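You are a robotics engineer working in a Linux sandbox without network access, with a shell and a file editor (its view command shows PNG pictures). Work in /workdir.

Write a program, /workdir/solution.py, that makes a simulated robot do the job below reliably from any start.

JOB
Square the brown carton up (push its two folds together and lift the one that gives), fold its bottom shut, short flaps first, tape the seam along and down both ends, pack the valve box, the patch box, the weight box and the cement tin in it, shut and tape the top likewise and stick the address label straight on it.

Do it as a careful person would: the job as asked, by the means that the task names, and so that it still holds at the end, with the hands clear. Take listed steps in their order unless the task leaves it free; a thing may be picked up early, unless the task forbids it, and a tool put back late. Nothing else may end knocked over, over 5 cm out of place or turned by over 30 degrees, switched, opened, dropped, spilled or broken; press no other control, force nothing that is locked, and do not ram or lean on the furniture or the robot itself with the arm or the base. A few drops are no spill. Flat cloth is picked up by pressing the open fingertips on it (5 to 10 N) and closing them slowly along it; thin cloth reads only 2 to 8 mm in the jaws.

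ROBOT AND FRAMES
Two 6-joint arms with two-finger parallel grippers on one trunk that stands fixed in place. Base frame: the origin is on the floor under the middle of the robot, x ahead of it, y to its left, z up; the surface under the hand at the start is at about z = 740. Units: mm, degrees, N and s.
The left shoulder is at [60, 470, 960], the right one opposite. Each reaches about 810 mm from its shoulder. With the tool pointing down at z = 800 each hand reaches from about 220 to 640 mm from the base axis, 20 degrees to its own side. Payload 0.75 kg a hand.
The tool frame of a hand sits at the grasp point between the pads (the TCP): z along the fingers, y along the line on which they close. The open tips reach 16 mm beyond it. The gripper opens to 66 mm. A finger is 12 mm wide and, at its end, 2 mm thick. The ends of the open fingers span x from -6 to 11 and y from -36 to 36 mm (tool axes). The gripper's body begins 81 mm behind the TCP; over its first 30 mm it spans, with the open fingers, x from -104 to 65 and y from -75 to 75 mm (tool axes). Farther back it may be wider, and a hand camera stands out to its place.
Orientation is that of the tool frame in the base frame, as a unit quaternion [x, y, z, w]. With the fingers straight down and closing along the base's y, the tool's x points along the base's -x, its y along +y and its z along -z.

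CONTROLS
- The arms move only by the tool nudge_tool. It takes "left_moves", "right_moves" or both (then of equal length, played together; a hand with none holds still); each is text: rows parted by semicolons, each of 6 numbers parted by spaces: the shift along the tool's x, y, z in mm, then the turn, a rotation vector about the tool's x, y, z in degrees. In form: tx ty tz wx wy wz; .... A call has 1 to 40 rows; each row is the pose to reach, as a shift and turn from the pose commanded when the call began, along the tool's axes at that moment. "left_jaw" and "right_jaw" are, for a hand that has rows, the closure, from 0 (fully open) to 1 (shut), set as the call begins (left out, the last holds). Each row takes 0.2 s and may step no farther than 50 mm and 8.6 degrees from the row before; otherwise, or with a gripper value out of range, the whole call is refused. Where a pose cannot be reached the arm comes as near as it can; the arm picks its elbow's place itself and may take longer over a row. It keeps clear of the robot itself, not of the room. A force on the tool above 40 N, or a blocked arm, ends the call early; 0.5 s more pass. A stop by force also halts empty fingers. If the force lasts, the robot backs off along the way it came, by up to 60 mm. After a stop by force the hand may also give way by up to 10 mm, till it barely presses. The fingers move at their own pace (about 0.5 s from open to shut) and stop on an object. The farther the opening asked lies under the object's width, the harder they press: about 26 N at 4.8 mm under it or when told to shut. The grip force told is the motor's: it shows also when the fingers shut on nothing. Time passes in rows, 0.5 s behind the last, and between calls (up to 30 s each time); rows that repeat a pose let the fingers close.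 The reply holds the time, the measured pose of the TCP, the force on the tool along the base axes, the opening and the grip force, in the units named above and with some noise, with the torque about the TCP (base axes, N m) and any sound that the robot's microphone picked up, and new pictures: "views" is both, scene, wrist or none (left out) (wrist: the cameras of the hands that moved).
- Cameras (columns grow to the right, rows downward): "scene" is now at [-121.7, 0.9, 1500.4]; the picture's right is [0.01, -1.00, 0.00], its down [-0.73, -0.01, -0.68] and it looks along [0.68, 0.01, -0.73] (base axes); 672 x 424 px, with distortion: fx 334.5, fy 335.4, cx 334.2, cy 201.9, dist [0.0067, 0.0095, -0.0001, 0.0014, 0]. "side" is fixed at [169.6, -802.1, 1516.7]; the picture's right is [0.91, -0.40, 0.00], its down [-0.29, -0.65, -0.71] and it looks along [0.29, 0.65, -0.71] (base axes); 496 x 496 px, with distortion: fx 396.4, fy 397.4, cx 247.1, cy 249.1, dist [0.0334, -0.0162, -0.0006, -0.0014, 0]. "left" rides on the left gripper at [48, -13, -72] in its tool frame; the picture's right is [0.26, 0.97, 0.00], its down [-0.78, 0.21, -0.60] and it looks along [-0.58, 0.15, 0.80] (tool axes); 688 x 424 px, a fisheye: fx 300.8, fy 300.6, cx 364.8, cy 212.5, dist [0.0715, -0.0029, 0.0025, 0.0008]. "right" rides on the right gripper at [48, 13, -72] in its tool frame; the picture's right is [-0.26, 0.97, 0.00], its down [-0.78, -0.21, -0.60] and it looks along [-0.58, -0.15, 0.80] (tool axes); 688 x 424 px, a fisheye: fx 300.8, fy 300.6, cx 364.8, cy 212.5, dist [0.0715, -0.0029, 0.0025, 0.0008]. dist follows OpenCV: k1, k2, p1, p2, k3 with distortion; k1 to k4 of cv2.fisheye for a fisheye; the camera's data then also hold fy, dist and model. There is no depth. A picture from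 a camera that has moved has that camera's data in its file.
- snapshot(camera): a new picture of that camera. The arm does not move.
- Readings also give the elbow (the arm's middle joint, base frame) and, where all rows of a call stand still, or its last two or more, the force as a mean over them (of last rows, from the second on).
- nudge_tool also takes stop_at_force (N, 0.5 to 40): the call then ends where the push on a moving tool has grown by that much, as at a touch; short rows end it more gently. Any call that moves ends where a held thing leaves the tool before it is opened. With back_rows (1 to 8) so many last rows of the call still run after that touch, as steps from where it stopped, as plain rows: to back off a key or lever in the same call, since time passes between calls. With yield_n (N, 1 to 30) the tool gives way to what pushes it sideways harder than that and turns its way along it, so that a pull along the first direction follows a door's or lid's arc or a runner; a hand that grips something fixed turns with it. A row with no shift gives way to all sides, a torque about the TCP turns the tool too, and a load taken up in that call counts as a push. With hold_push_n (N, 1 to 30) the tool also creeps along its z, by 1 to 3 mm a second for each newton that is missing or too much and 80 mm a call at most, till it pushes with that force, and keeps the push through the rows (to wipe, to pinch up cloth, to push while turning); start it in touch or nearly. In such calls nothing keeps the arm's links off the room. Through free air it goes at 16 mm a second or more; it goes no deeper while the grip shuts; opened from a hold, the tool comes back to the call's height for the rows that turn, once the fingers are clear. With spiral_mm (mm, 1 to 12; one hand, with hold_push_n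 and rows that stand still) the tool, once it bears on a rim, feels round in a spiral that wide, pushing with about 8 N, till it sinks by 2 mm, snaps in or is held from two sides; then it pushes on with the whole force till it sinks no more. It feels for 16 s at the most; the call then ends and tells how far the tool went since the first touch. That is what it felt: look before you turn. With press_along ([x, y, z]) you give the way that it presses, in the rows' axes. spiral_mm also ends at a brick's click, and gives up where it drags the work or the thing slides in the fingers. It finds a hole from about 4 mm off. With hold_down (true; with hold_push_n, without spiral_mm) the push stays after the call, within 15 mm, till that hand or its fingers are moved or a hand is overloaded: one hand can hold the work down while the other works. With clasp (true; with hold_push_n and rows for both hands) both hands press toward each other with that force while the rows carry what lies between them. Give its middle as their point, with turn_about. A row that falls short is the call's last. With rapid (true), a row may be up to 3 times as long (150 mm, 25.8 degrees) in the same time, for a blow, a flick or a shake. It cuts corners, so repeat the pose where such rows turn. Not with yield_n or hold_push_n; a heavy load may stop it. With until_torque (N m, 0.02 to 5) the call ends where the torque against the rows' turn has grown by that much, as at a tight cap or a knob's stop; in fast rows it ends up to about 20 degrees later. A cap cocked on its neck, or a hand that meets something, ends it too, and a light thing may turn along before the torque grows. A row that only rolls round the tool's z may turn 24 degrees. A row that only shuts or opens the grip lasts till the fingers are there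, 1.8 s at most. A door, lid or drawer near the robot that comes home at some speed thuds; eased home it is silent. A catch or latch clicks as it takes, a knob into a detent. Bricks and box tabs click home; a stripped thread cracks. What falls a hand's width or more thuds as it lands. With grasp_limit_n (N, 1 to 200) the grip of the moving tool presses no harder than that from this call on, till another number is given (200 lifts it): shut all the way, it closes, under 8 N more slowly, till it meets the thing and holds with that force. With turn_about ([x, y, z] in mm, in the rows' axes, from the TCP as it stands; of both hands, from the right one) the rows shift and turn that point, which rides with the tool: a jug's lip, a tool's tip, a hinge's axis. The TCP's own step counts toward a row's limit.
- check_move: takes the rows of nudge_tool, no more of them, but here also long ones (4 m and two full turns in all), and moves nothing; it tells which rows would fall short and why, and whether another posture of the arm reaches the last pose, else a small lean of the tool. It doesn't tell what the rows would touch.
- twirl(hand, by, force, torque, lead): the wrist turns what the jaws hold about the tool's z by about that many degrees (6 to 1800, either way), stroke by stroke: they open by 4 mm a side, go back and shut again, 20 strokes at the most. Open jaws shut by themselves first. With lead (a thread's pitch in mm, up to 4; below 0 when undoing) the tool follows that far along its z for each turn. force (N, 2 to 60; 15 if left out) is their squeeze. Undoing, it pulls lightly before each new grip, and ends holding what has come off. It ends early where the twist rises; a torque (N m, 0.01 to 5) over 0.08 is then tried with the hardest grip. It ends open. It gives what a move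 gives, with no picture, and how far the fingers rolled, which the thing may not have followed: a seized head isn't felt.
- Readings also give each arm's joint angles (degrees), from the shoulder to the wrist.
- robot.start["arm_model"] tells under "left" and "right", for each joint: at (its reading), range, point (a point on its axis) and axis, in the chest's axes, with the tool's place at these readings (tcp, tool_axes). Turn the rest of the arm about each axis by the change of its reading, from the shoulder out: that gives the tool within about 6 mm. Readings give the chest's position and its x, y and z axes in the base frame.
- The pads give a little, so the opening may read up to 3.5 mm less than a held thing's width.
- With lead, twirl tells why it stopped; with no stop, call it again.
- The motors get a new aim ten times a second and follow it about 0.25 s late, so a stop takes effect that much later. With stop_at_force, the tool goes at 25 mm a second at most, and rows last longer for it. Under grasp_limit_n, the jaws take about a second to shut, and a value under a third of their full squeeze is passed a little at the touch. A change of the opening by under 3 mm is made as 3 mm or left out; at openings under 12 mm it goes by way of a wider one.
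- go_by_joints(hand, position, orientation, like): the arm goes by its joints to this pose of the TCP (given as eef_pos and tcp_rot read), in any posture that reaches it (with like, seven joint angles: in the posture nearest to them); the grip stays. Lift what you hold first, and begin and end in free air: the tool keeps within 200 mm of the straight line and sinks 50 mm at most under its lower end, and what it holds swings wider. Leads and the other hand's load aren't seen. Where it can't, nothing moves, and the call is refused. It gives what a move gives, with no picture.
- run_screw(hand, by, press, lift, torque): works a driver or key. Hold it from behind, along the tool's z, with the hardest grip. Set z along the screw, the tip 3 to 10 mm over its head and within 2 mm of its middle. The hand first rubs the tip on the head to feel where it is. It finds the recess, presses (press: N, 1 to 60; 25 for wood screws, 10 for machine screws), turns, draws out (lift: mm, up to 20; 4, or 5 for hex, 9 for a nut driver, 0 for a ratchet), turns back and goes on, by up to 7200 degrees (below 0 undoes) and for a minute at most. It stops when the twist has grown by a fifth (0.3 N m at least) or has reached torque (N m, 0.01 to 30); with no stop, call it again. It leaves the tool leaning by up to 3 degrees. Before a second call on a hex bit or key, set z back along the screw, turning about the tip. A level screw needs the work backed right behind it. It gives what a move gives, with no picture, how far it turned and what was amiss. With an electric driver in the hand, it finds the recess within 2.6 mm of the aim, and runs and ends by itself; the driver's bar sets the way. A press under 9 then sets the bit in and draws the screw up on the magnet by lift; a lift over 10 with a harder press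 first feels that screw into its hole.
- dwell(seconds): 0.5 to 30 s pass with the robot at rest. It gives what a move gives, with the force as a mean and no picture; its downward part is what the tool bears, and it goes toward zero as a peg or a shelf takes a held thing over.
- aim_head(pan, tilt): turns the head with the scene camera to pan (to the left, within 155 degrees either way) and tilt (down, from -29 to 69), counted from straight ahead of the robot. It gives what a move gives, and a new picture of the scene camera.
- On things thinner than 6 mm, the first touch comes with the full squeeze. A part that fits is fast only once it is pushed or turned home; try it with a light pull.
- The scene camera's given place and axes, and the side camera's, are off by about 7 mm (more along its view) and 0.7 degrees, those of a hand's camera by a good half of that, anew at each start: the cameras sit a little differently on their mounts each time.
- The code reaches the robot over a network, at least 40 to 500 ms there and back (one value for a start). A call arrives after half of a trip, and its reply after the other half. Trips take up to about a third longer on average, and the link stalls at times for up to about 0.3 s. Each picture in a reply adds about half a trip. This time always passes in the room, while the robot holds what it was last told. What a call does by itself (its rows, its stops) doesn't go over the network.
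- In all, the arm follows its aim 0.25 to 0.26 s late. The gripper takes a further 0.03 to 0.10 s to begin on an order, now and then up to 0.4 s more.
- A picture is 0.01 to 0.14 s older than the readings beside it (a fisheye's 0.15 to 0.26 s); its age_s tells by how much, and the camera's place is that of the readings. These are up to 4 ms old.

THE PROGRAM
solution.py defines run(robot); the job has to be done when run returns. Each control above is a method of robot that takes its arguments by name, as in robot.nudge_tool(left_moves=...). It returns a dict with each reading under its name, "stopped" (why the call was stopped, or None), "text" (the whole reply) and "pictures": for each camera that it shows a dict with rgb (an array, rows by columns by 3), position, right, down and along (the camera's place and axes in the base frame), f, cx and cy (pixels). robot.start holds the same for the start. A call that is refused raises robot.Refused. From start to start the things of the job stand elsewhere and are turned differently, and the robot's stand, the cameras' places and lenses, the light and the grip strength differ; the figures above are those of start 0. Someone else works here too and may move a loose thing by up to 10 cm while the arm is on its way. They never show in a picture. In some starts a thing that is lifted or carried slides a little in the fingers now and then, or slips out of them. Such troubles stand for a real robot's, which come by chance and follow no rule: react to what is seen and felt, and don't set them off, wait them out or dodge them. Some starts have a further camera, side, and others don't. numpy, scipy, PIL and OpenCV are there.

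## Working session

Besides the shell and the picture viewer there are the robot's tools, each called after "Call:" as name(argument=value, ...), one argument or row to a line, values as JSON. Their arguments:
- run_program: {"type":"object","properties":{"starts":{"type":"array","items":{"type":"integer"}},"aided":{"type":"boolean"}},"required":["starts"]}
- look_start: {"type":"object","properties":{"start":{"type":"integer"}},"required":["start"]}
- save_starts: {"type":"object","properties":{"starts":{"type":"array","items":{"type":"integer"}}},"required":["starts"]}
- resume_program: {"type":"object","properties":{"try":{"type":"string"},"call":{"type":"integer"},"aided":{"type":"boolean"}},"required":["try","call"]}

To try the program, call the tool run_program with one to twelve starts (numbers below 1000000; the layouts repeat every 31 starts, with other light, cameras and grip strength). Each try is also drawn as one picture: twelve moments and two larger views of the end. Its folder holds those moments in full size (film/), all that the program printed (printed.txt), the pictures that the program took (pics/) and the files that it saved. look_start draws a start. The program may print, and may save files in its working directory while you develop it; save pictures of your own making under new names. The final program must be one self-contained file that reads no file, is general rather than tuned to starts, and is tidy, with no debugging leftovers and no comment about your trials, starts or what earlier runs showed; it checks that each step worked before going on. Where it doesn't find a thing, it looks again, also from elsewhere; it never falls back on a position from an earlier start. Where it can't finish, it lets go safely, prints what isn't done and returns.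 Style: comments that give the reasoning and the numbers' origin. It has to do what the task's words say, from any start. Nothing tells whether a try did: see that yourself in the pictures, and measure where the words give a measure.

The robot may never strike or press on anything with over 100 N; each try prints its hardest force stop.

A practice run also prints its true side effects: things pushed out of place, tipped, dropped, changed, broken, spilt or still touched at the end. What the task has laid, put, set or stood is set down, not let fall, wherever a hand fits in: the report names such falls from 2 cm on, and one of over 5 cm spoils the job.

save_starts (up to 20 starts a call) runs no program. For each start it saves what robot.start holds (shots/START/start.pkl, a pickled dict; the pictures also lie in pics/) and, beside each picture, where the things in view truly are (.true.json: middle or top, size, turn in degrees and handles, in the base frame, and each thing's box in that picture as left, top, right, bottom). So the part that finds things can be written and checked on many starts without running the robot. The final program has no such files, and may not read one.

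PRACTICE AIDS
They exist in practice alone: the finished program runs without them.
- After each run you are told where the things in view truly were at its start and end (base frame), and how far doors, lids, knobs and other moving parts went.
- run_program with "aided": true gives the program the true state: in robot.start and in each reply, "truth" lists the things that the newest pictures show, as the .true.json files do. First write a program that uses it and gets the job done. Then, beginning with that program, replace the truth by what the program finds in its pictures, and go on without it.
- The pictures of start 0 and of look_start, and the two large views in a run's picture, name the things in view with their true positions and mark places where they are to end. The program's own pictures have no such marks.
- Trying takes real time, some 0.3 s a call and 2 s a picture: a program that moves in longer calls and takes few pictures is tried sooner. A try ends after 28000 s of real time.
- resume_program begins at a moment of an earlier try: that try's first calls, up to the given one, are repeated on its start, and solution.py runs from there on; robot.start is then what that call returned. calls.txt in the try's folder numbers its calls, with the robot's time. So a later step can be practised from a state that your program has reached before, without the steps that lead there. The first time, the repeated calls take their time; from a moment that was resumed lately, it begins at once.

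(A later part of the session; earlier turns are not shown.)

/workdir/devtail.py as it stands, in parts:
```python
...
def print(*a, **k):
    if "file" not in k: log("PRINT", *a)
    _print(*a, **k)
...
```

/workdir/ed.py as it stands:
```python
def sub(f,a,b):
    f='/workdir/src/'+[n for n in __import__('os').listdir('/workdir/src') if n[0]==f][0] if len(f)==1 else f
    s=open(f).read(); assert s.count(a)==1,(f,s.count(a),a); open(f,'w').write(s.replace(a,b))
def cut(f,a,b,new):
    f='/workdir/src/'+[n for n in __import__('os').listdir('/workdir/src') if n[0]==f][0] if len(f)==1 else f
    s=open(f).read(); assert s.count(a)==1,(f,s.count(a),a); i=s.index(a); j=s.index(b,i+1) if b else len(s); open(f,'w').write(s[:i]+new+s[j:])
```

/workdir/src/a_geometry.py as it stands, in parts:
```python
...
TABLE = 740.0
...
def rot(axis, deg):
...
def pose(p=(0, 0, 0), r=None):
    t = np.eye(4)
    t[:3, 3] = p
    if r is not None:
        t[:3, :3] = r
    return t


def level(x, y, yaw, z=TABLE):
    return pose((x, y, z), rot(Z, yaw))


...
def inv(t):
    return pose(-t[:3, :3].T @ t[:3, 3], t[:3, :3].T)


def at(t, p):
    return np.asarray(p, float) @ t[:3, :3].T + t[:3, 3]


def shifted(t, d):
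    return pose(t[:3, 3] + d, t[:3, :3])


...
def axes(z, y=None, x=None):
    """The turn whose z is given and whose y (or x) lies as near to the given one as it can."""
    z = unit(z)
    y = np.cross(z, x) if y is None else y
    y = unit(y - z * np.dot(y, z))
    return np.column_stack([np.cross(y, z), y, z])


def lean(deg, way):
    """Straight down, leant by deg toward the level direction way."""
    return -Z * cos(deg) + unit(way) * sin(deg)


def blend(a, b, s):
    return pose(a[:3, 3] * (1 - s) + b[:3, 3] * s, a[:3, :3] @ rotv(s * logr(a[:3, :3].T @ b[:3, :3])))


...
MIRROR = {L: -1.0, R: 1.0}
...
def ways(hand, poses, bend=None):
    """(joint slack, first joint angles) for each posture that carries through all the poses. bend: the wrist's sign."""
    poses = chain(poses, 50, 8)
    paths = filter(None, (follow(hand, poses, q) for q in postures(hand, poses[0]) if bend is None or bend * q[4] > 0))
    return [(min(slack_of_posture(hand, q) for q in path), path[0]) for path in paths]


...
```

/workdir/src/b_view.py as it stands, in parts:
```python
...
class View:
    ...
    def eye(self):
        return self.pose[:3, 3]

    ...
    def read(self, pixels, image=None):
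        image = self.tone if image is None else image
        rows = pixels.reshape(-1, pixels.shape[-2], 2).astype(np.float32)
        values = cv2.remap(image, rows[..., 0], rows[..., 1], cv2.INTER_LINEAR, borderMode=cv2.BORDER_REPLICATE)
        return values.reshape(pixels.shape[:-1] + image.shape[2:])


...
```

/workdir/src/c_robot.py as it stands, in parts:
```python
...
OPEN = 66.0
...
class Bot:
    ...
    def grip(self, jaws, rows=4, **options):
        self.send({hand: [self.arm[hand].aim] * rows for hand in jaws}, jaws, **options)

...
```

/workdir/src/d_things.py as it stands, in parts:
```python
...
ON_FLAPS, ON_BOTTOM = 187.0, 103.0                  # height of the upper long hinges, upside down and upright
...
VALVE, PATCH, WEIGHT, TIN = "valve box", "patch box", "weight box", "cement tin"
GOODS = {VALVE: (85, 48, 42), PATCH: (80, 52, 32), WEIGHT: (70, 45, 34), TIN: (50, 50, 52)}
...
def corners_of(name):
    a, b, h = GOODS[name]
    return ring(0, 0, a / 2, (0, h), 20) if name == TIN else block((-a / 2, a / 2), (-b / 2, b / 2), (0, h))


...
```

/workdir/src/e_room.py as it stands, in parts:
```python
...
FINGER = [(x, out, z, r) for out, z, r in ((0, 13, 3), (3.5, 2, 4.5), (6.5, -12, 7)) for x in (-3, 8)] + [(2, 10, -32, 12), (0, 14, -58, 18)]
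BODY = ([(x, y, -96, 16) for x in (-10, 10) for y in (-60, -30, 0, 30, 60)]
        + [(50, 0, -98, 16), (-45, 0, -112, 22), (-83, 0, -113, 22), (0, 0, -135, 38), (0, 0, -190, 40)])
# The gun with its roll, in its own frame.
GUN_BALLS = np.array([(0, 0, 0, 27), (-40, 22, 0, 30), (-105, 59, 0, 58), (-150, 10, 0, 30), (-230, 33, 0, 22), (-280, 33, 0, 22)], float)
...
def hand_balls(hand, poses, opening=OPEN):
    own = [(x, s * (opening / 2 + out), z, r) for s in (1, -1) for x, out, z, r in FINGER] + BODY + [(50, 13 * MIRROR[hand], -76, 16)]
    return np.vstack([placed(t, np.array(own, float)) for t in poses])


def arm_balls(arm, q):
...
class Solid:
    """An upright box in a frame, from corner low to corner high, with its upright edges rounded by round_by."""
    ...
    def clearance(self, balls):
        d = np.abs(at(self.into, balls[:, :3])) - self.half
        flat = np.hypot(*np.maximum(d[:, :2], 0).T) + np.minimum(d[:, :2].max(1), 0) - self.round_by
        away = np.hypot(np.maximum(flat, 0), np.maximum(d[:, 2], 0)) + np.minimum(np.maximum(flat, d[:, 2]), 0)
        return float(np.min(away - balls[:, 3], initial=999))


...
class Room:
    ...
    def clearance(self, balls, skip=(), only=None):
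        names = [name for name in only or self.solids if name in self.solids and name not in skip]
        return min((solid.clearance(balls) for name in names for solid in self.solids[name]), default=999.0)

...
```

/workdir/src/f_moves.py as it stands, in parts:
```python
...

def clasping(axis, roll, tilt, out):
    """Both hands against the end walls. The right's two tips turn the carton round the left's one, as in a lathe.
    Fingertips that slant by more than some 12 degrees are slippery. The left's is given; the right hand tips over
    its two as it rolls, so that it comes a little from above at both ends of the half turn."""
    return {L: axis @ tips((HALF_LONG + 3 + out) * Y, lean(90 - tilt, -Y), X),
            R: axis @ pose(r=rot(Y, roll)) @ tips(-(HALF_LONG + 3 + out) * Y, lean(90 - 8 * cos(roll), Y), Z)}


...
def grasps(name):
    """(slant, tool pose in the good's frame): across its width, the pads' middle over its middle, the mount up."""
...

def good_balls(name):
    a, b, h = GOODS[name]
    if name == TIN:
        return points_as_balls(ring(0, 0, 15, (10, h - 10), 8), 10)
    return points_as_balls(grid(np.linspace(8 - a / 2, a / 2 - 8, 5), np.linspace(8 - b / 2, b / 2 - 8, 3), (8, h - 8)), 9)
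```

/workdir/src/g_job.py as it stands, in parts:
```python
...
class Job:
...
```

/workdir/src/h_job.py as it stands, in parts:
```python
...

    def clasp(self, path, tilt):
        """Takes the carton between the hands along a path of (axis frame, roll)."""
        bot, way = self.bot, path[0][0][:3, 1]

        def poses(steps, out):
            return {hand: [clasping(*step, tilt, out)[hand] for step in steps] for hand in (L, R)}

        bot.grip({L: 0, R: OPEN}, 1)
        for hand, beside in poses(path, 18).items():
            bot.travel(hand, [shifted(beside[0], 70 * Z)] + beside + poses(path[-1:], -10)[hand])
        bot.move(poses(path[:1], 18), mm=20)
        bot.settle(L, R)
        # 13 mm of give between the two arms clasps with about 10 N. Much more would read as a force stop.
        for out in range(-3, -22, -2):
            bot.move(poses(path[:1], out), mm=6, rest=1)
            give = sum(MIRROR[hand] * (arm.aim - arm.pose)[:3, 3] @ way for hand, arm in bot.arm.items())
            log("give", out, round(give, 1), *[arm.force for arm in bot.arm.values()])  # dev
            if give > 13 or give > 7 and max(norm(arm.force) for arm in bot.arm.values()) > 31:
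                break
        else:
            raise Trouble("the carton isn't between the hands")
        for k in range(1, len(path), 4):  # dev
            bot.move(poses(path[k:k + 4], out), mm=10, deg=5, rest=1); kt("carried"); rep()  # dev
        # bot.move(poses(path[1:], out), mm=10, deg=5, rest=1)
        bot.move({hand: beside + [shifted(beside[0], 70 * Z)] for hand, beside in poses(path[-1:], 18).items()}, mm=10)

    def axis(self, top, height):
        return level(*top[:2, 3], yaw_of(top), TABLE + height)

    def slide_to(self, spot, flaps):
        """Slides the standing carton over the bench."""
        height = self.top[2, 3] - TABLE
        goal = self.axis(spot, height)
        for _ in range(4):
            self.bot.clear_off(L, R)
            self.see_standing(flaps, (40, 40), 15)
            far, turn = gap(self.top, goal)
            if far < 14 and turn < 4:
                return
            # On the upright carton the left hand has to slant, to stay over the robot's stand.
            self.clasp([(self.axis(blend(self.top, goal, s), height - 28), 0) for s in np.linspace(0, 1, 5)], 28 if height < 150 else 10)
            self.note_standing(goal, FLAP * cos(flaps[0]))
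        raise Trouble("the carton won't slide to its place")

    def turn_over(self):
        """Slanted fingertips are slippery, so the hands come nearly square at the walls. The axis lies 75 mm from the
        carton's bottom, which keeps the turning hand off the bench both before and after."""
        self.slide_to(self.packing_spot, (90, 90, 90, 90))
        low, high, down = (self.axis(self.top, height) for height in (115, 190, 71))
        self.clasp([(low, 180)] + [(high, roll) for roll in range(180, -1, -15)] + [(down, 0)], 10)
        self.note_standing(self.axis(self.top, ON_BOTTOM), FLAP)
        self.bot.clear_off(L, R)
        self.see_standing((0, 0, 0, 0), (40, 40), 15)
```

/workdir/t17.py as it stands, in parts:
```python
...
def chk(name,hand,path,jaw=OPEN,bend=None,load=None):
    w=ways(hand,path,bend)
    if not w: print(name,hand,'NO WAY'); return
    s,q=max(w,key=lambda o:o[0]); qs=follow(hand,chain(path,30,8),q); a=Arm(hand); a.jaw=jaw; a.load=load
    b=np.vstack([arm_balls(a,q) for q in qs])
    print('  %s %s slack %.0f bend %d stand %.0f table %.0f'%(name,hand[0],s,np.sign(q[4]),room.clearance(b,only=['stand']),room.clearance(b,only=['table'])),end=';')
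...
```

View /workdir/v/a.png

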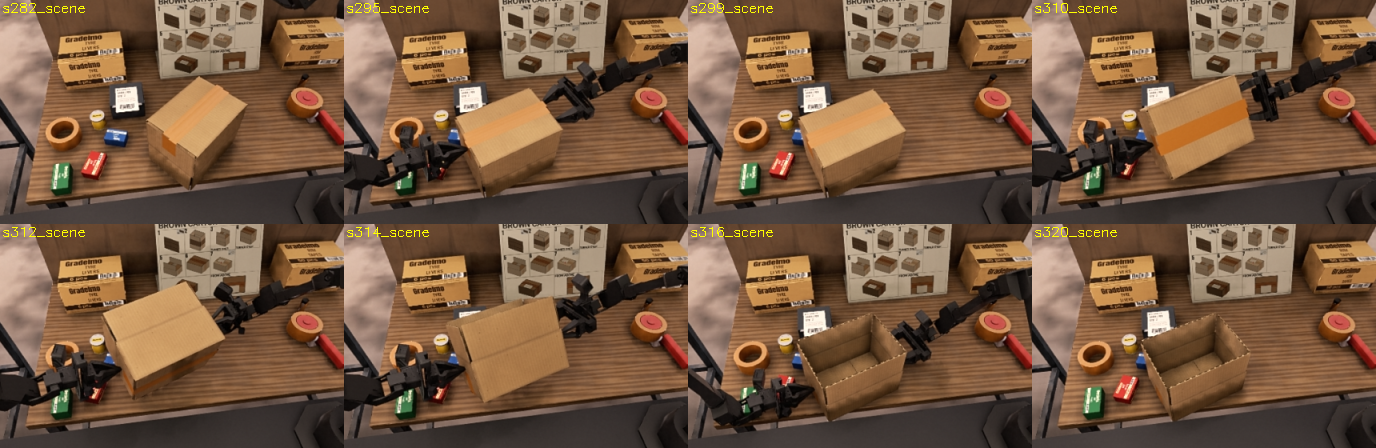

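```bash
cd /workdir
python3 - <<'E'
from ed import *
sub('f','''lean(90 - tilt, -Y), X),
''','''lean(90 - tilt, -Y), rot(Y, min(roll, 45) - 45) @ X),
''')
sub('f','''def clasping(axis, roll, tilt, out):
    """Both hands against the end walls. The right's two tips turn the carton round the left's one, as in a lathe.
    Fingertips that slant by more than some 12 degrees are slippery. The left's is given; the right hand tips over
    its two as it rolls, so that it comes a little from above at both ends of the half turn."""''','''def clasping(axis, roll, tilt, out):
    """Both hands against the end walls. The right's two tips turn the carton round the left's one, as in a lathe;
    the left joins in for the last 45 degrees. Fingertips that slant by more than some 12 degrees are slippery.
    The right hand tips over its two as it rolls, so that it comes a little from above both before and after."""''')
sub('h','def clasp(self, path, tilt):','def clasp(self, path, tilt, opening):')
sub('h','bot.grip({L: 0, R: OPEN}, 1)\n        for hand, beside','bot.grip({L: 0, R: opening}, 1)\n        for hand, beside')
sub('h','28 if height < 150 else 10)','28 if height < 150 else 10, OPEN)')
sub('h','''        self.clasp([(low, 180)] + [(high, roll) for roll in range(180, -1, -15)] + [(down, 0)], 10)''','''        # With the tips far apart, only one of them would bear if the hand is a degree askew.
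        self.clasp([(low, 180)] + [(high, roll) for roll in range(180, -1, -15)] + [(down, 0)], 10, 26)''')
cut('e','BODY = (','# The gun with its roll','''BODY = [(50, 0, -98, 16), (-45, 0, -112, 22), (-83, 0, -113, 22), (0, 0, -135, 38), (0, 0, -190, 40)]
''')
sub('e','''+ BODY + [(50, 13 * MIRROR[hand], -76, 16)]
''','''+ BODY + [(50, 13 * MIRROR[hand], -76, 16)]
    # The fingers' carriages stand out beyond their rail as they open.
    own += [(x, s * max(41, 27 + opening / 2), -96, 16) for x in (-10, 10) for s in (-1, -0.5, 0, 0.5, 1)]
''')
sub('f','''def good_balls(name):''','''# Each good's place on the carton's floor (across, along) and the hand's slant there. They stand side by side, as
# the short flaps dip into the carton when they are folded. The slants keep the hand's body between the flaps.
SLOTS = {VALVE: (33, -56, 24), PATCH: (33, 36, 12), WEIGHT: (-33, 36, 12), TIN: (-33, -56, 24)}


def packing_path(top, name, grasp):
    """Over the flaps, and with the good's lowest edge on the carton's floor, which is two cards thick."""
    across, along, slant = SLOTS[name]
    turn = top[:3, :3] @ rot(Y, -math.copysign(17, across)) @ axes(lean(slant, -Y), x=Y)
    corners = at(inv(grasp), corners_of(name)) @ turn.T
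    tool = pose((*(at(top, (across, along, 0)) - corners.mean(0))[:2], TABLE + 7 - corners[:, 2].min()), turn)
    return [shifted(tool, 210 * Z), tool]


def good_balls(name):''')
E
cat > t20.py <<'E'
exec(open('t17.py').read().split("for front")[0])
I=np.eye(4)
for front in (230,310):
  for P in (level(max(340, front + 80), -70, 20, TABLE + ON_BOTTOM),):
    walls={'+x':Solid(P,(85,-120,-100),(88,120,85)),'-x':Solid(P,(-88,-120,-100),(-85,120,85)),'+y':Solid(P,(-85,120,-100),(85,123,81)),'-y':Solid(P,(-85,-123,-100),(85,-120,81))}
    for name in GOODS:
        for sl,g in list(grasps(name))[:2]:
            path=packing_path(P,name,g); b=hand_balls(L,[path[1]],GOODS[name][1]+6)
            print(front,name,sl,{k:round(w.clearance(b)) for k,w in walls.items()},[(round(s),int(np.sign(q[4]))) for s,q in ways(L,path)])
    J=Job.__new__(Job); low, high, down = (J.axis(P, height) for height in (115, 190, 71))
    path=[(low, 180)] + [(high, roll) for roll in range(180, -1, -15)] + [(down, 0)]
    for h in (L,R): chk('flip',h,[clasping(*s,10,18)[h] for s in path]+[clasping(*path[-1],10,-10)[h]],0 if h==L else 26)
    T=level(max(378,front+95),-182,40,TABLE+ON_FLAPS)
    for a,b,ht,tl in ((T,P,159,10),(P,T,75,28)):
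        path=[(J.axis(blend(a,b,s),ht),0) for s in np.linspace(0,1,5)]
        for h in (L,R): chk('slide',h,[clasping(*s,tl,18)[h] for s in path]+[clasping(*path[-1],tl,-10)[h]],0 if h==L else 66)
    print()
E
python3 t20.py
```

```text
230 valve box 12 {'+x': 12, '-x': 20, '+y': 62, '-y': 16} []
230 valve box 24 {'+x': 12, '-x': 20, '+y': 60, '-y': 14} []
230 patch box 12 {'+x': 12, '-x': 17, '+y': -2, '-y': 77} [(21, 1)]
230 patch box 24 {'+x': 12, '-x': 18, '+y': -1, '-y': 76} [(22, 1)]
230 weight box 12 {'+x': 21, '-x': 15, '+y': -2, '-y': 77} [(20, 1), (5, -1)]
230 weight box 24 {'+x': 21, '-x': 15, '+y': -1, '-y': 77} [(20, 1), (4, -1)]
230 cement tin 12 {'+x': 18, '-x': 13, '+y': 62, '-y': 17} []
230 cement tin 24 {'+x': 18, '-x': 13, '+y': 64, '-y': 14} []
  flip l slack 23 bend -1 stand -2 table 39;  flip r slack 20 bend 1 stand 175 table 18;  slide l slack 37 bend -1 stand 33 table 127;  slide r slack 8 bend 1 stand 170 table 106;  slide l slack 22 bend -1 stand -12 table 69;  slide r slack 2 bend 1 stand 166 table 22;
310 valve box 12 {'+x': 12, '-x': 20, '+y': 62, '-y': 16} []
310 valve box 24 {'+x': 12, '-x': 20, '+y': 60, '-y': 14} []
310 patch box 12 {'+x': 12, '-x': 17, '+y': -2, '-y': 77} [(16, 1), (-2, -1)]
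310 patch box 24 {'+x': 12, '-x': 18, '+y': -1, '-y': 76} [(15, 1), (-2, -1)]
310 weight box 12 {'+x': 21, '-x': 15, '+y': -2, '-y': 77} [(5, 1), (5, -1)]
310 weight box 24 {'+x': 21, '-x': 15, '+y': -1, '-y': 77} [(-3, 1), (-3, -1)]
310 cement tin 12 {'+x': 18, '-x': 13, '+y': 62, '-y': 17} []
310 cement tin 24 {'+x': 18, '-x': 13, '+y': 64, '-y': 14} []
  flip l slack 27 bend -1 stand 47 table 39;  flip r slack 15 bend 1 stand 223 table 18;  slide l slack 36 bend -1 stand 39 table 127;  slide r slack 5 bend 1 stand 217 table 106;  slide l slack 20 bend -1 stand 8 table 69;slide right NO WAY
```

```bash
cd /workdir && wc -l src/* && cat src/a_geometry.py src/c_robot.py
```

```text
  232 src/a_geometry.py
  287 src/b_view.py
  271 src/c_robot.py
  132 src/d_things.py
  175 src/e_room.py
  182 src/f_moves.py
  444 src/g_job.py
  181 src/h_job.py
 1904 total
import itertools
import math
import re

import cv2
import numpy as np
from scipy import ndimage
from scipy.optimize import least_squares
from scipy.spatial.transform import Rotation

L, R = "left", "right"
X, Y, Z = np.eye(3)
TABLE = 740.0


class Trouble(Exception):
    """A step did not do what it should."""


# ---------------------------------------------------------------- geometry (mm, degrees, 4 x 4 poses)

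def vec(*a):
    return np.array(a, float)


def norm(v):
    return float(np.linalg.norm(v))


def unit(v):
    return np.asarray(v, float) / norm(v)


def sin(deg):
    return math.sin(math.radians(deg))


def cos(deg):
    return math.cos(math.radians(deg))


def wrap(a, period=360.0):
    return (a + period / 2) % period - period / 2


def rot(axis, deg):
    x, y, z = unit(axis)
    c, s = cos(deg), sin(deg)
    k = 1 - c
    return np.array([[c + x * x * k, x * y * k - z * s, x * z * k + y * s],
                     [x * y * k + z * s, c + y * y * k, y * z * k - x * s],
                     [x * z * k - y * s, y * z * k + x * s, c + z * z * k]])


def rotv(v):
    return rot(v, norm(v)) if norm(v) > 1e-9 else np.eye(3)


def logr(m):
    return np.degrees(Rotation.from_matrix(m).as_rotvec())


def pose(p=(0, 0, 0), r=None):
    t = np.eye(4)
    t[:3, 3] = p
    if r is not None:
        t[:3, :3] = r
    return t


def level(x, y, yaw, z=TABLE):
    return pose((x, y, z), rot(Z, yaw))


def yaw_of(t):
    return math.degrees(math.atan2(t[1, 0], t[0, 0]))


def inv(t):
    return pose(-t[:3, :3].T @ t[:3, 3], t[:3, :3].T)


def at(t, p):
    return np.asarray(p, float) @ t[:3, :3].T + t[:3, 3]


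def shifted(t, d):
    return pose(t[:3, 3] + d, t[:3, :3])


def backed(t, mm):
    """The tool drawn back along its own axis."""
    return shifted(t, -mm * t[:3, 2])


def axes(z, y=None, x=None):
    """The turn whose z is given and whose y (or x) lies as near to the given one as it can."""
    z = unit(z)
    y = np.cross(z, x) if y is None else y
    y = unit(y - z * np.dot(y, z))
    return np.column_stack([np.cross(y, z), y, z])


def lean(deg, way):
    """Straight down, leant by deg toward the level direction way."""
    return -Z * cos(deg) + unit(way) * sin(deg)


def blend(a, b, s):
    return pose(a[:3, 3] * (1 - s) + b[:3, 3] * s, a[:3, :3] @ rotv(s * logr(a[:3, :3].T @ b[:3, :3])))


def gap(a, b):
    turn = math.degrees(math.acos(min(1.0, max(-1.0, (np.sum(a[:3, :3] * b[:3, :3]) - 1) / 2))))
    return norm(a[:3, 3] - b[:3, 3]), turn


def between(a, b, mm=30, deg=6):
    """Poses after a up to b, in steps no longer than mm and deg."""
    d, r = gap(a, b)
    n = max(1, math.ceil(max(d / mm, r / deg) - 1e-6))
    return [blend(a, b, (k + 1) / n) for k in range(n)]


def chain(poses, mm=30, deg=6):
    return [poses[0]] + [t for a, b in zip(poses, poses[1:]) for t in between(a, b, mm, deg)]


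def grid(*ranges):
    return np.array(list(itertools.product(*ranges)), float)


def block(xs, ys, zs):
    return grid(xs, ys, zs)


def ring(x, y, radius, heights, n=16):
    return np.array([(x + radius * cos(360 * k / n), y + radius * sin(360 * k / n), z) for z in heights for k in range(n)])


# ---------------------------------------------------------------- the arm
# Link lengths and joint ranges are those of robot.start["arm_model"]; the third of its seven joints is fixed.

SHOULDER = {L: vec(60, 470, 960), R: vec(60, -470, 960)}
MIRROR = {L: -1.0, R: 1.0}
STAND_EDGE, STAND_TOP = 186.0, 835.0    # of the platform that both arms are bolted to
UPPER_ARM, FOREARM, WRIST = vec(59.55, 0, 300), 300.0, 199.7
Q_LO, Q_HI = vec(-175, -104, 2, -175, -105, -175), vec(175, 70, 178, 175, 126, 175)
# What each joint's reading lacks of its true angle; the calibration fills this in.
ZERO = {L: np.zeros(6), R: np.zeros(6)}


def links(hand, q):
    """Elbow, wrist and tool pose."""
    m = MIRROR[hand]
    r2 = rot(Z, m * q[0]) @ rot(Y, q[1])
    r3 = r2 @ rot(Y, q[2])
    elbow = SHOULDER[hand] + r2 @ UPPER_ARM
    wrist = elbow + r3[:, 2] * FOREARM
    r6 = r3 @ rot(Z, m * q[3]) @ rot(Y, q[4]) @ rot(Z, m * q[5])
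    return elbow, wrist, pose(wrist + r6[:, 2] * WRIST, r6)


def fk(hand, q):
    return links(hand, q)[2]


def slack_of_joints(hand, q):
    """Degrees left to the nearest end of a joint's range. A nearly straight elbow counts as an end too."""
    return min(np.min(q - Q_LO - ZERO[hand]), np.min(Q_HI + ZERO[hand] - q), q[2] - 18)


def postures(hand, t):
    """The sets of joint angles (elbow up, wrist bent either way) that put the tool at t."""
    m = MIRROR[hand]
    w = t[:3, 3] - WRIST * t[:3, 2] - SHOULDER[hand]
    upper = norm(UPPER_ARM)
    c = (w @ w - upper ** 2 - FOREARM ** 2) / (2 * upper * FOREARM)
    if abs(c) > 1:
        return []
    bend, knee = math.acos(c), math.atan2(UPPER_ARM[0], UPPER_ARM[2])
    q1 = math.degrees(math.atan2(w[1], w[0]))
    q2 = math.degrees(math.atan2(math.hypot(w[0], w[1]), w[2]) - knee
                      - math.atan2(FOREARM * math.sin(bend), upper + FOREARM * math.cos(bend)))
    q3 = math.degrees(bend + knee)
    r = (rot(Z, q1) @ rot(Y, q2 + q3)).T @ t[:3, :3]
    found = []
    for s in (1, -1):
        q5 = s * math.degrees(math.acos(min(1.0, max(-1.0, r[2, 2]))))
        q4 = math.degrees(math.atan2(s * r[1, 2], s * r[0, 2]))
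        q6 = math.degrees(math.atan2(s * r[2, 1], -s * r[2, 0]))
        found.append(vec(m * q1, q2, q3, m * q4, q5, m * q6))
    return [q for q in found if slack_of_joints(hand, q) > -4]


def wrist_motor(hand, q):
    """The middle of the motor that stands out to one side of the wrist."""
    return at(fk(hand, np.r_[q[:5], 0]), (-50, 0, 45 - WRIST))


def slack_of_posture(hand, q):
    """Also counts a nearly straight wrist, where small turns of the tool swing the forearm's roll about, and the
    mm between the wrist's motor and the robot's own stand."""
    x, _, z = wrist_motor(hand, q)
    return min(slack_of_joints(hand, q), abs(q[4]) - 6, max(x - STAND_EDGE, z - STAND_TOP) - 32)


def ik(hand, t, near):
    return min(postures(hand, t), key=lambda q: np.abs(q - near)[3:].sum(), default=None)


def follow(hand, poses, q):
    """Joint angles along the poses from q on, or None where the arm would have to jump."""
    path = []
    for t in poses:
        before, q = q, ik(hand, t, q)
        if q is None or np.abs(q - before).max() > 45:
            return None
        path.append(q)
    return path


def ways(hand, poses, bend=None):
    """(joint slack, first joint angles) for each posture that carries through all the poses. bend: the wrist's sign."""
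    poses = chain(poses, 50, 8)
    paths = filter(None, (follow(hand, poses, q) for q in postures(hand, poses[0]) if bend is None or bend * q[4] > 0))
    return [(min(slack_of_posture(hand, q) for q in path), path[0]) for path in paths]


def ease(hand, poses, bend=None):
    """The joint slack of the best way through the poses; below 0, there is none."""
    return max((slack for slack, _ in ways(hand, poses, bend)), default=-99.0)


# ---------------------------------------------------------------- self-calibration
# The wrists' readings are off by degrees and the cameras sit a little askew. Both stay so for the whole job,
# so they are found once: the rays to a feature that two pictures share have to meet.

# Hand poses for it (x, y off the middle, z, lean ahead, lean inward, roll), varied so that every joint turns.
# The bench lies to the right, so the middle is at y = -60.
SURVEY = ((330, 330, 960, 0.0, 0.0, -60), (450, 340, 930, 0.6, 0.1, 0), (460, 200, 1000, 0.5, 0.9, 60),
          (300, 170, 930, 0.1, 0.7, -50), (380, 150, 1010, 0.0, 0.3, 40), (500, 280, 980, 0.9, 0.4, -40),
          (300, 360, 900, 0.3, 0.7, 70), (400, 260, 900, -0.1, 0.0, 10))
# Unknowns, with the spreads that the robot's description gives: joints and camera mount of each arm, head camera.
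ARM_SPREAD = [0.7] * 3 + [4.0] * 3 + [4.0] * 3 + [0.3] * 3
SPREAD = np.array(ARM_SPREAD + ARM_SPREAD + [6.0] * 3 + [0.6] * 3)
FIRST = {L: 0, R: 12, "scene": 24}


def survey_pose(hand, k):
    x, y, z, ahead, inward, roll = SURVEY[k]
    m = MIRROR[hand]
    return pose((x, -m * y - 60, z), axes(vec(ahead, m * inward, -1), Y) @ rot(Z, m * roll))


def true_camera(errors, name, given, q):
    e = errors[FIRST[name]:]
    if name == "scene":
        return given @ pose(e[:3], rotv(e[3:6]))
    return fk(name, q + e[:6]) @ inv(fk(name, q)) @ given @ pose(e[6:9], rotv(e[9:12]))


def shared_features(views):
    """For features seen in two pictures: the pictures' numbers and the rays in the cameras' axes."""
    sift = cv2.SIFT_create(1500, contrastThreshold=0.02)
    found = []
    for view in views:
        points, words = sift.detectAndCompute(cv2.cvtColor(view.rgb, cv2.COLOR_RGB2GRAY), None)
        found.append((view.ray([p.pt for p in points]) @ view.pose[:3, :3], words))
    shared = []
    for i, j in itertools.combinations(range(len(views)), 2):
        pairs = [a for a, b in cv2.BFMatcher().knnMatch(found[i][1], found[j][1], k=2) if a.distance < 0.75 * b.distance]
        a, b = found[i][0][[p.queryIdx for p in pairs]], found[j][0][[p.trainIdx for p in pairs]]
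        # A feature that stays put in the picture is on the hand itself.
        keep = (a[:, 2] > 0.3) & (b[:, 2] > 0.3) & (np.linalg.norm(a - b, axis=1) > 0.01)
        a, b = a[keep], b[keep]
        if len(a) >= 15:
            agree = cv2.findEssentialMat(a[:, :2] / a[:, 2:], b[:, :2] / b[:, 2:], np.eye(3), cv2.RANSAC, 0.999, 0.004)[1]
            keep = [] if agree is None else np.flatnonzero(agree.ravel())
            if len(keep) >= 12:
                shared += [(i, j, a[k], b[k]) for k in keep[::1 + len(keep) // 80]]
    if len(shared) < 500:
        raise Trouble("too few features to calibrate by")
    return [np.array(column) for column in zip(*shared)]


def calibrate(shots):
    """shots: (camera, view as given, joint readings). Returns the errors and the median miss in pixels."""
    first, second, rays_a, rays_b = shared_features([view for _, view, _ in shots])

    def misses(errors):
        c = np.array([true_camera(errors, name, view.pose, q) for name, view, q in shots])
        a = np.einsum("nij,nj->ni", c[first, :3, :3], rays_a)
        b = np.einsum("nij,nj->ni", c[second, :3, :3], rays_b)
        base = c[second, :3, 3] - c[first, :3, 3]
        na, nb = np.cross(base, a), np.cross(base, b)
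        return 300 * np.sum(na * b, 1) / np.sqrt(np.sum(na * na + nb * nb, 1))

    errors = np.zeros(len(SPREAD))
    # False matches count for less and less.
    for scale, bound in ((8.0, np.arcsinh), (4.0, np.tanh), (1.0, np.tanh)):
        errors = least_squares(lambda e: np.r_[scale * bound(misses(e) / scale), 0.7 * e / SPREAD], errors, max_nfev=20).x
    return errors, float(np.median(np.abs(misses(errors))))


# ---------------------------------------------------------------- the robot

OPEN = 66.0
TIP = 16.0      # the fingertips reach this far beyond the TCP
# The hand cameras' nominal places; only used to aim them.
CAMERA = {hand: pose((48, 13 * m, -72), axes((-0.58, -0.15 * m, 0.80), vec(-0.78, -0.21 * m, -0.60))) for hand, m in MIRROR.items()}


def tips(point, along, mount):
    """The tool pose with its fingertips at point, its fingers along a direction and its wide mount toward another."""
    r = axes(along, x=-np.asarray(mount, float))
    return pose(np.asarray(point, float) - TIP * r[:, 2], r)


def eye_at(hand, eye, target, down):
    """The tool pose whose camera is at eye and looks at target."""
    return pose(eye, axes(np.subtract(target, eye), np.asarray(down, float))) @ inv(CAMERA[hand])


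def softness(hand, q):
    """Per joint: how far it sags, and by how much friction holds it back (degrees, fitted to readings of free moves)."""
    elbow, wrist, tool = links(hand, q)
    shoulder, out = SHOULDER[hand], rot(Z, MIRROR[hand] * q[0])[:, 0]
    masses = (elbow + wrist) / 2 + wrist + 110 * tool[:3, 2]
    on_shoulder = ((shoulder + elbow) / 2 + masses - 3 * shoulder) @ out / 1000
    on_elbow = (masses - 2 * elbow) @ out / 1000
    return vec(0, 1.55 * on_shoulder, 0.7 * on_elbow, 0, 0, 0), vec(0.2, 0.62 + 0.5 * abs(on_shoulder), 0.46, 0.3, 0.3, 0.3)


class Arm:
    """aim is the true pose that is wanted; told is what the controller got, with sag, friction and errors allowed for."""

    def __init__(self, hand):
        self.hand = hand
        self.side, self.bias = np.zeros(6), np.zeros(6)
        self.jaw, self.load = OPEN, None
        self.q = self.pose = self.read = self.aim = self.told = self.force = self.width = None

    def take(self, reply):
        h = self.hand
        self.read = pose(reply[h + "_eef_pos"], Rotation.from_quat(reply[h + "_tcp_rot"]).as_matrix())
        self.q = np.delete(np.array(reply[h + "_joint angles"], float), 2) + ZERO[h]
        self.pose = fk(h, self.q)
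        self.force, self.width = np.array(reply[h + "_ft_force"], float), reply[h + "_grip_width"]

    def halt(self):
        self.aim, self.told, self.bias = self.pose.copy(), self.read.copy(), np.zeros(6)

    def aimed_joints(self):
        q = ik(self.hand, self.aim, self.q)
        return self.q if q is None else q

    def order(self, q, before):
        """The joint readings to ask for, so that the arm gets from before to q."""
        self.side = np.clip(self.side + (q - before) / 0.15, -1, 1)
        self.bias = self.bias * np.exp(-np.abs(q - before).max() / 40)
        sag, friction = softness(self.hand, q)
        return q - ZERO[self.hand] - sag + self.side * friction + self.bias


class Bot:
    def __init__(self, robot):
        self.robot = robot
        self.arm = {hand: Arm(hand) for hand in (L, R)}
        self.errors = np.zeros(len(SPREAD))
        self.casts = {}
        self.reply, self.heard = None, []
        self.take(robot.start)
        for arm in self.arm.values():
            arm.halt()

    def take(self, reply):
        self.reply = reply
        self.heard += re.findall(r"\w+", " ".join(re.findall(r"heard:(.*)", reply.get("text", ""))))
        for arm in self.arm.values():
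            if arm.hand + "_eef_pos" in reply:
                arm.take(reply)
            # After any stop the controller holds both arms where they are.
            if reply.get("stopped"):
                arm.halt()

    def call(self, control, **arguments):
        try:
            self.take(getattr(self.robot, control)(**arguments))
        except self.robot.Refused as refusal:
            raise Trouble(f"{control} was refused: {refusal}") from None
        if self.reply.get("stopped"):
            raise Trouble(f"a move was stopped: {self.reply['stopped']}")
        short = re.findall(r"(left|right) hand out of reach", self.reply.get("text", "")) if control == "nudge_tool" else []
        # The controller's aim is then wherever the arm got to; a joint move makes it known again.
        for hand in short:
            self.jump(hand, self.arm[hand].q)
        if short:
            raise Trouble(f"the {short[0]} arm fell short")

    def jump(self, hand, q):
        """Goes by the joints: the only way to bend the wrist the other way."""
        arm = self.arm[hand]
        order = arm.order(q, arm.q)
        told = fk(hand, order)
        self.call("go_by_joints", hand=hand, position=told[:3, 3].tolist(), like=np.insert(order, 2, 0).tolist(),
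                  orientation=Rotation.from_matrix(told[:3, :3]).as_quat().tolist())
        arm.aim, arm.told = fk(hand, q), told

    def send(self, paths, jaws=None, rest=0, **options):
        """Plays the hands' poses together, one a row, and then rests for some rows. jaws: openings in mm."""
        count = max(map(len, paths.values())) + rest
        paths = {hand: (list(path) + [path[-1]] * count)[:count] for hand, path in paths.items()}
        orders = {}
        for hand, path in paths.items():
            arm = self.arm[hand]
            first = arm.aimed_joints()
            joints = follow(hand, path, first)
            if joints is None:
                raise Trouble(f"the {hand} arm can't reach {path[-1][:3, 3].round()}")
            orders[hand] = [arm.told] + [fk(hand, arm.order(q, before)) for before, q in zip([first] + joints, joints)]
        for hand, opening in (jaws or {}).items():
            self.arm[hand].jaw = opening
            options[hand + "_jaw"] = float(np.clip(1 - opening / OPEN, 0, 1))
        rows = []
        for k in range(count):
            parts = max(len(between(order[k], order[k + 1], 49, 8.4)) for order in orders.values())
            rows += [(k, {hand: blend(order[k], order[k + 1], (i + 1) / parts) for hand, order in orders.items()}) for i in range(parts)]
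        for begin in range(0, len(rows), 40):
            batch = rows[begin:begin + 40]
            for hand in paths:
                arm = self.arm[hand]
                steps = [inv(arm.told) @ row[hand] for _, row in batch]
                options[hand + "_moves"] = ";".join(" ".join(f"{v:.3f}" for v in (*t[:3, 3], *logr(t[:3, :3]))) for t in steps)
                arm.told, arm.aim = batch[-1][1][hand], paths[hand][batch[-1][0]]
            self.call("nudge_tool", **options)

    def move(self, goals, mm=30, deg=6, **options):
        """Straight lines to a pose, or through a list of them; the hands pass their corners together."""
        goals = {hand: [self.arm[hand].aim] + (goal if isinstance(goal, list) else [goal]) for hand, goal in goals.items()}
        paths = {hand: [] for hand in goals}
        for k in range(1, max(map(len, goals.values()))):
            legs = {hand: (goal[min(k, len(goal)) - 1], goal[min(k, len(goal) - 1)]) for hand, goal in goals.items()}
            count = max(len(between(a, b, mm, deg)) for a, b in legs.values())
            for hand, (a, b) in legs.items():
                paths[hand] += [blend(a, b, (i + 1) / count) for i in range(count)]
        self.send(paths, **options)

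    def shift(self, shifts, **options):
        self.move({hand: shifted(self.arm[hand].aim, d) for hand, d in shifts.items()}, **options)

    def settle(self, *hands):
        """Makes up for what friction has left. Only for hands in free air: in touch it would press."""
        for hand in hands:
            arm = self.arm[hand]
            miss = arm.aimed_joints() - arm.q
            off = np.abs(miss) > 0.12
            arm.bias = arm.bias + miss * (off & (miss * arm.side > 0))
            arm.side = np.where(off, np.sign(miss), arm.side)
        self.send({hand: [self.arm[hand].aim] for hand in hands}, rest=1)

    def grip(self, jaws, rows=4, **options):
        self.send({hand: [self.arm[hand].aim] * rows for hand in jaws}, jaws, **options)

    def raw_view(self, camera):
        self.call("snapshot", camera=camera)
        return View(self.reply["pictures"][camera])

    def see(self, camera="scene"):
        view = self.raw_view(camera)
        view.pose = true_camera(self.errors, camera, view.pose, self.arm[camera].q - ZERO[camera] if camera in self.arm else None)
        view.tone = view.tone - self.casts[camera]
        return view

    def survey(self):
        for hand, arm in self.arm.items():
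            # At the start the controller's aim is not where the hand has sagged to; a joint move sets it anew.
            self.jump(hand, arm.q)
        self.call("aim_head", pan=-8, tilt=52)
        shots = []
        for k in range(len(SURVEY)):
            self.send({hand: joint_line(hand, arm.aimed_joints(), ik(hand, survey_pose(hand, k), arm.q))
                       for hand, arm in self.arm.items()}, rest=2)
            shots += [(hand, self.raw_view(hand), arm.q) for hand, arm in self.arm.items()]
            if k == 1:
                shots.append(("scene", self.raw_view("scene"), None))
        self.errors, miss = calibrate(shots)
        if miss > 1.0:
            raise Trouble("the cameras' pictures don't agree")
        for hand, arm in self.arm.items():
            zero, aimed = self.errors[FIRST[hand]:][:6], arm.aimed_joints()
            ZERO[hand], arm.q, arm.aim = zero, arm.q + zero, fk(hand, aimed + zero)
            arm.pose = fk(hand, arm.q)
        for name, view, q in shots:
            view.pose = true_camera(self.errors, name, view.pose, q)
        self.casts = {camera: colour_cast([view for name, view, _ in shots if name == camera]) for camera in FIRST}


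def joint_line(hand, a, b):
    """The tool's poses while the joints go evenly from a to b, a row apart."""
    fine = [fk(hand, a + (b - a) * k / 12) for k in range(13)]
    count = max(1, math.ceil(12 * max(max(d / 42, r / 7.5) for d, r in map(gap, fine, fine[1:]))), math.ceil(np.abs(b - a).max() / 12))
    return [fk(hand, a + (b - a) * (k + 1) / count) for k in range(count)]
```

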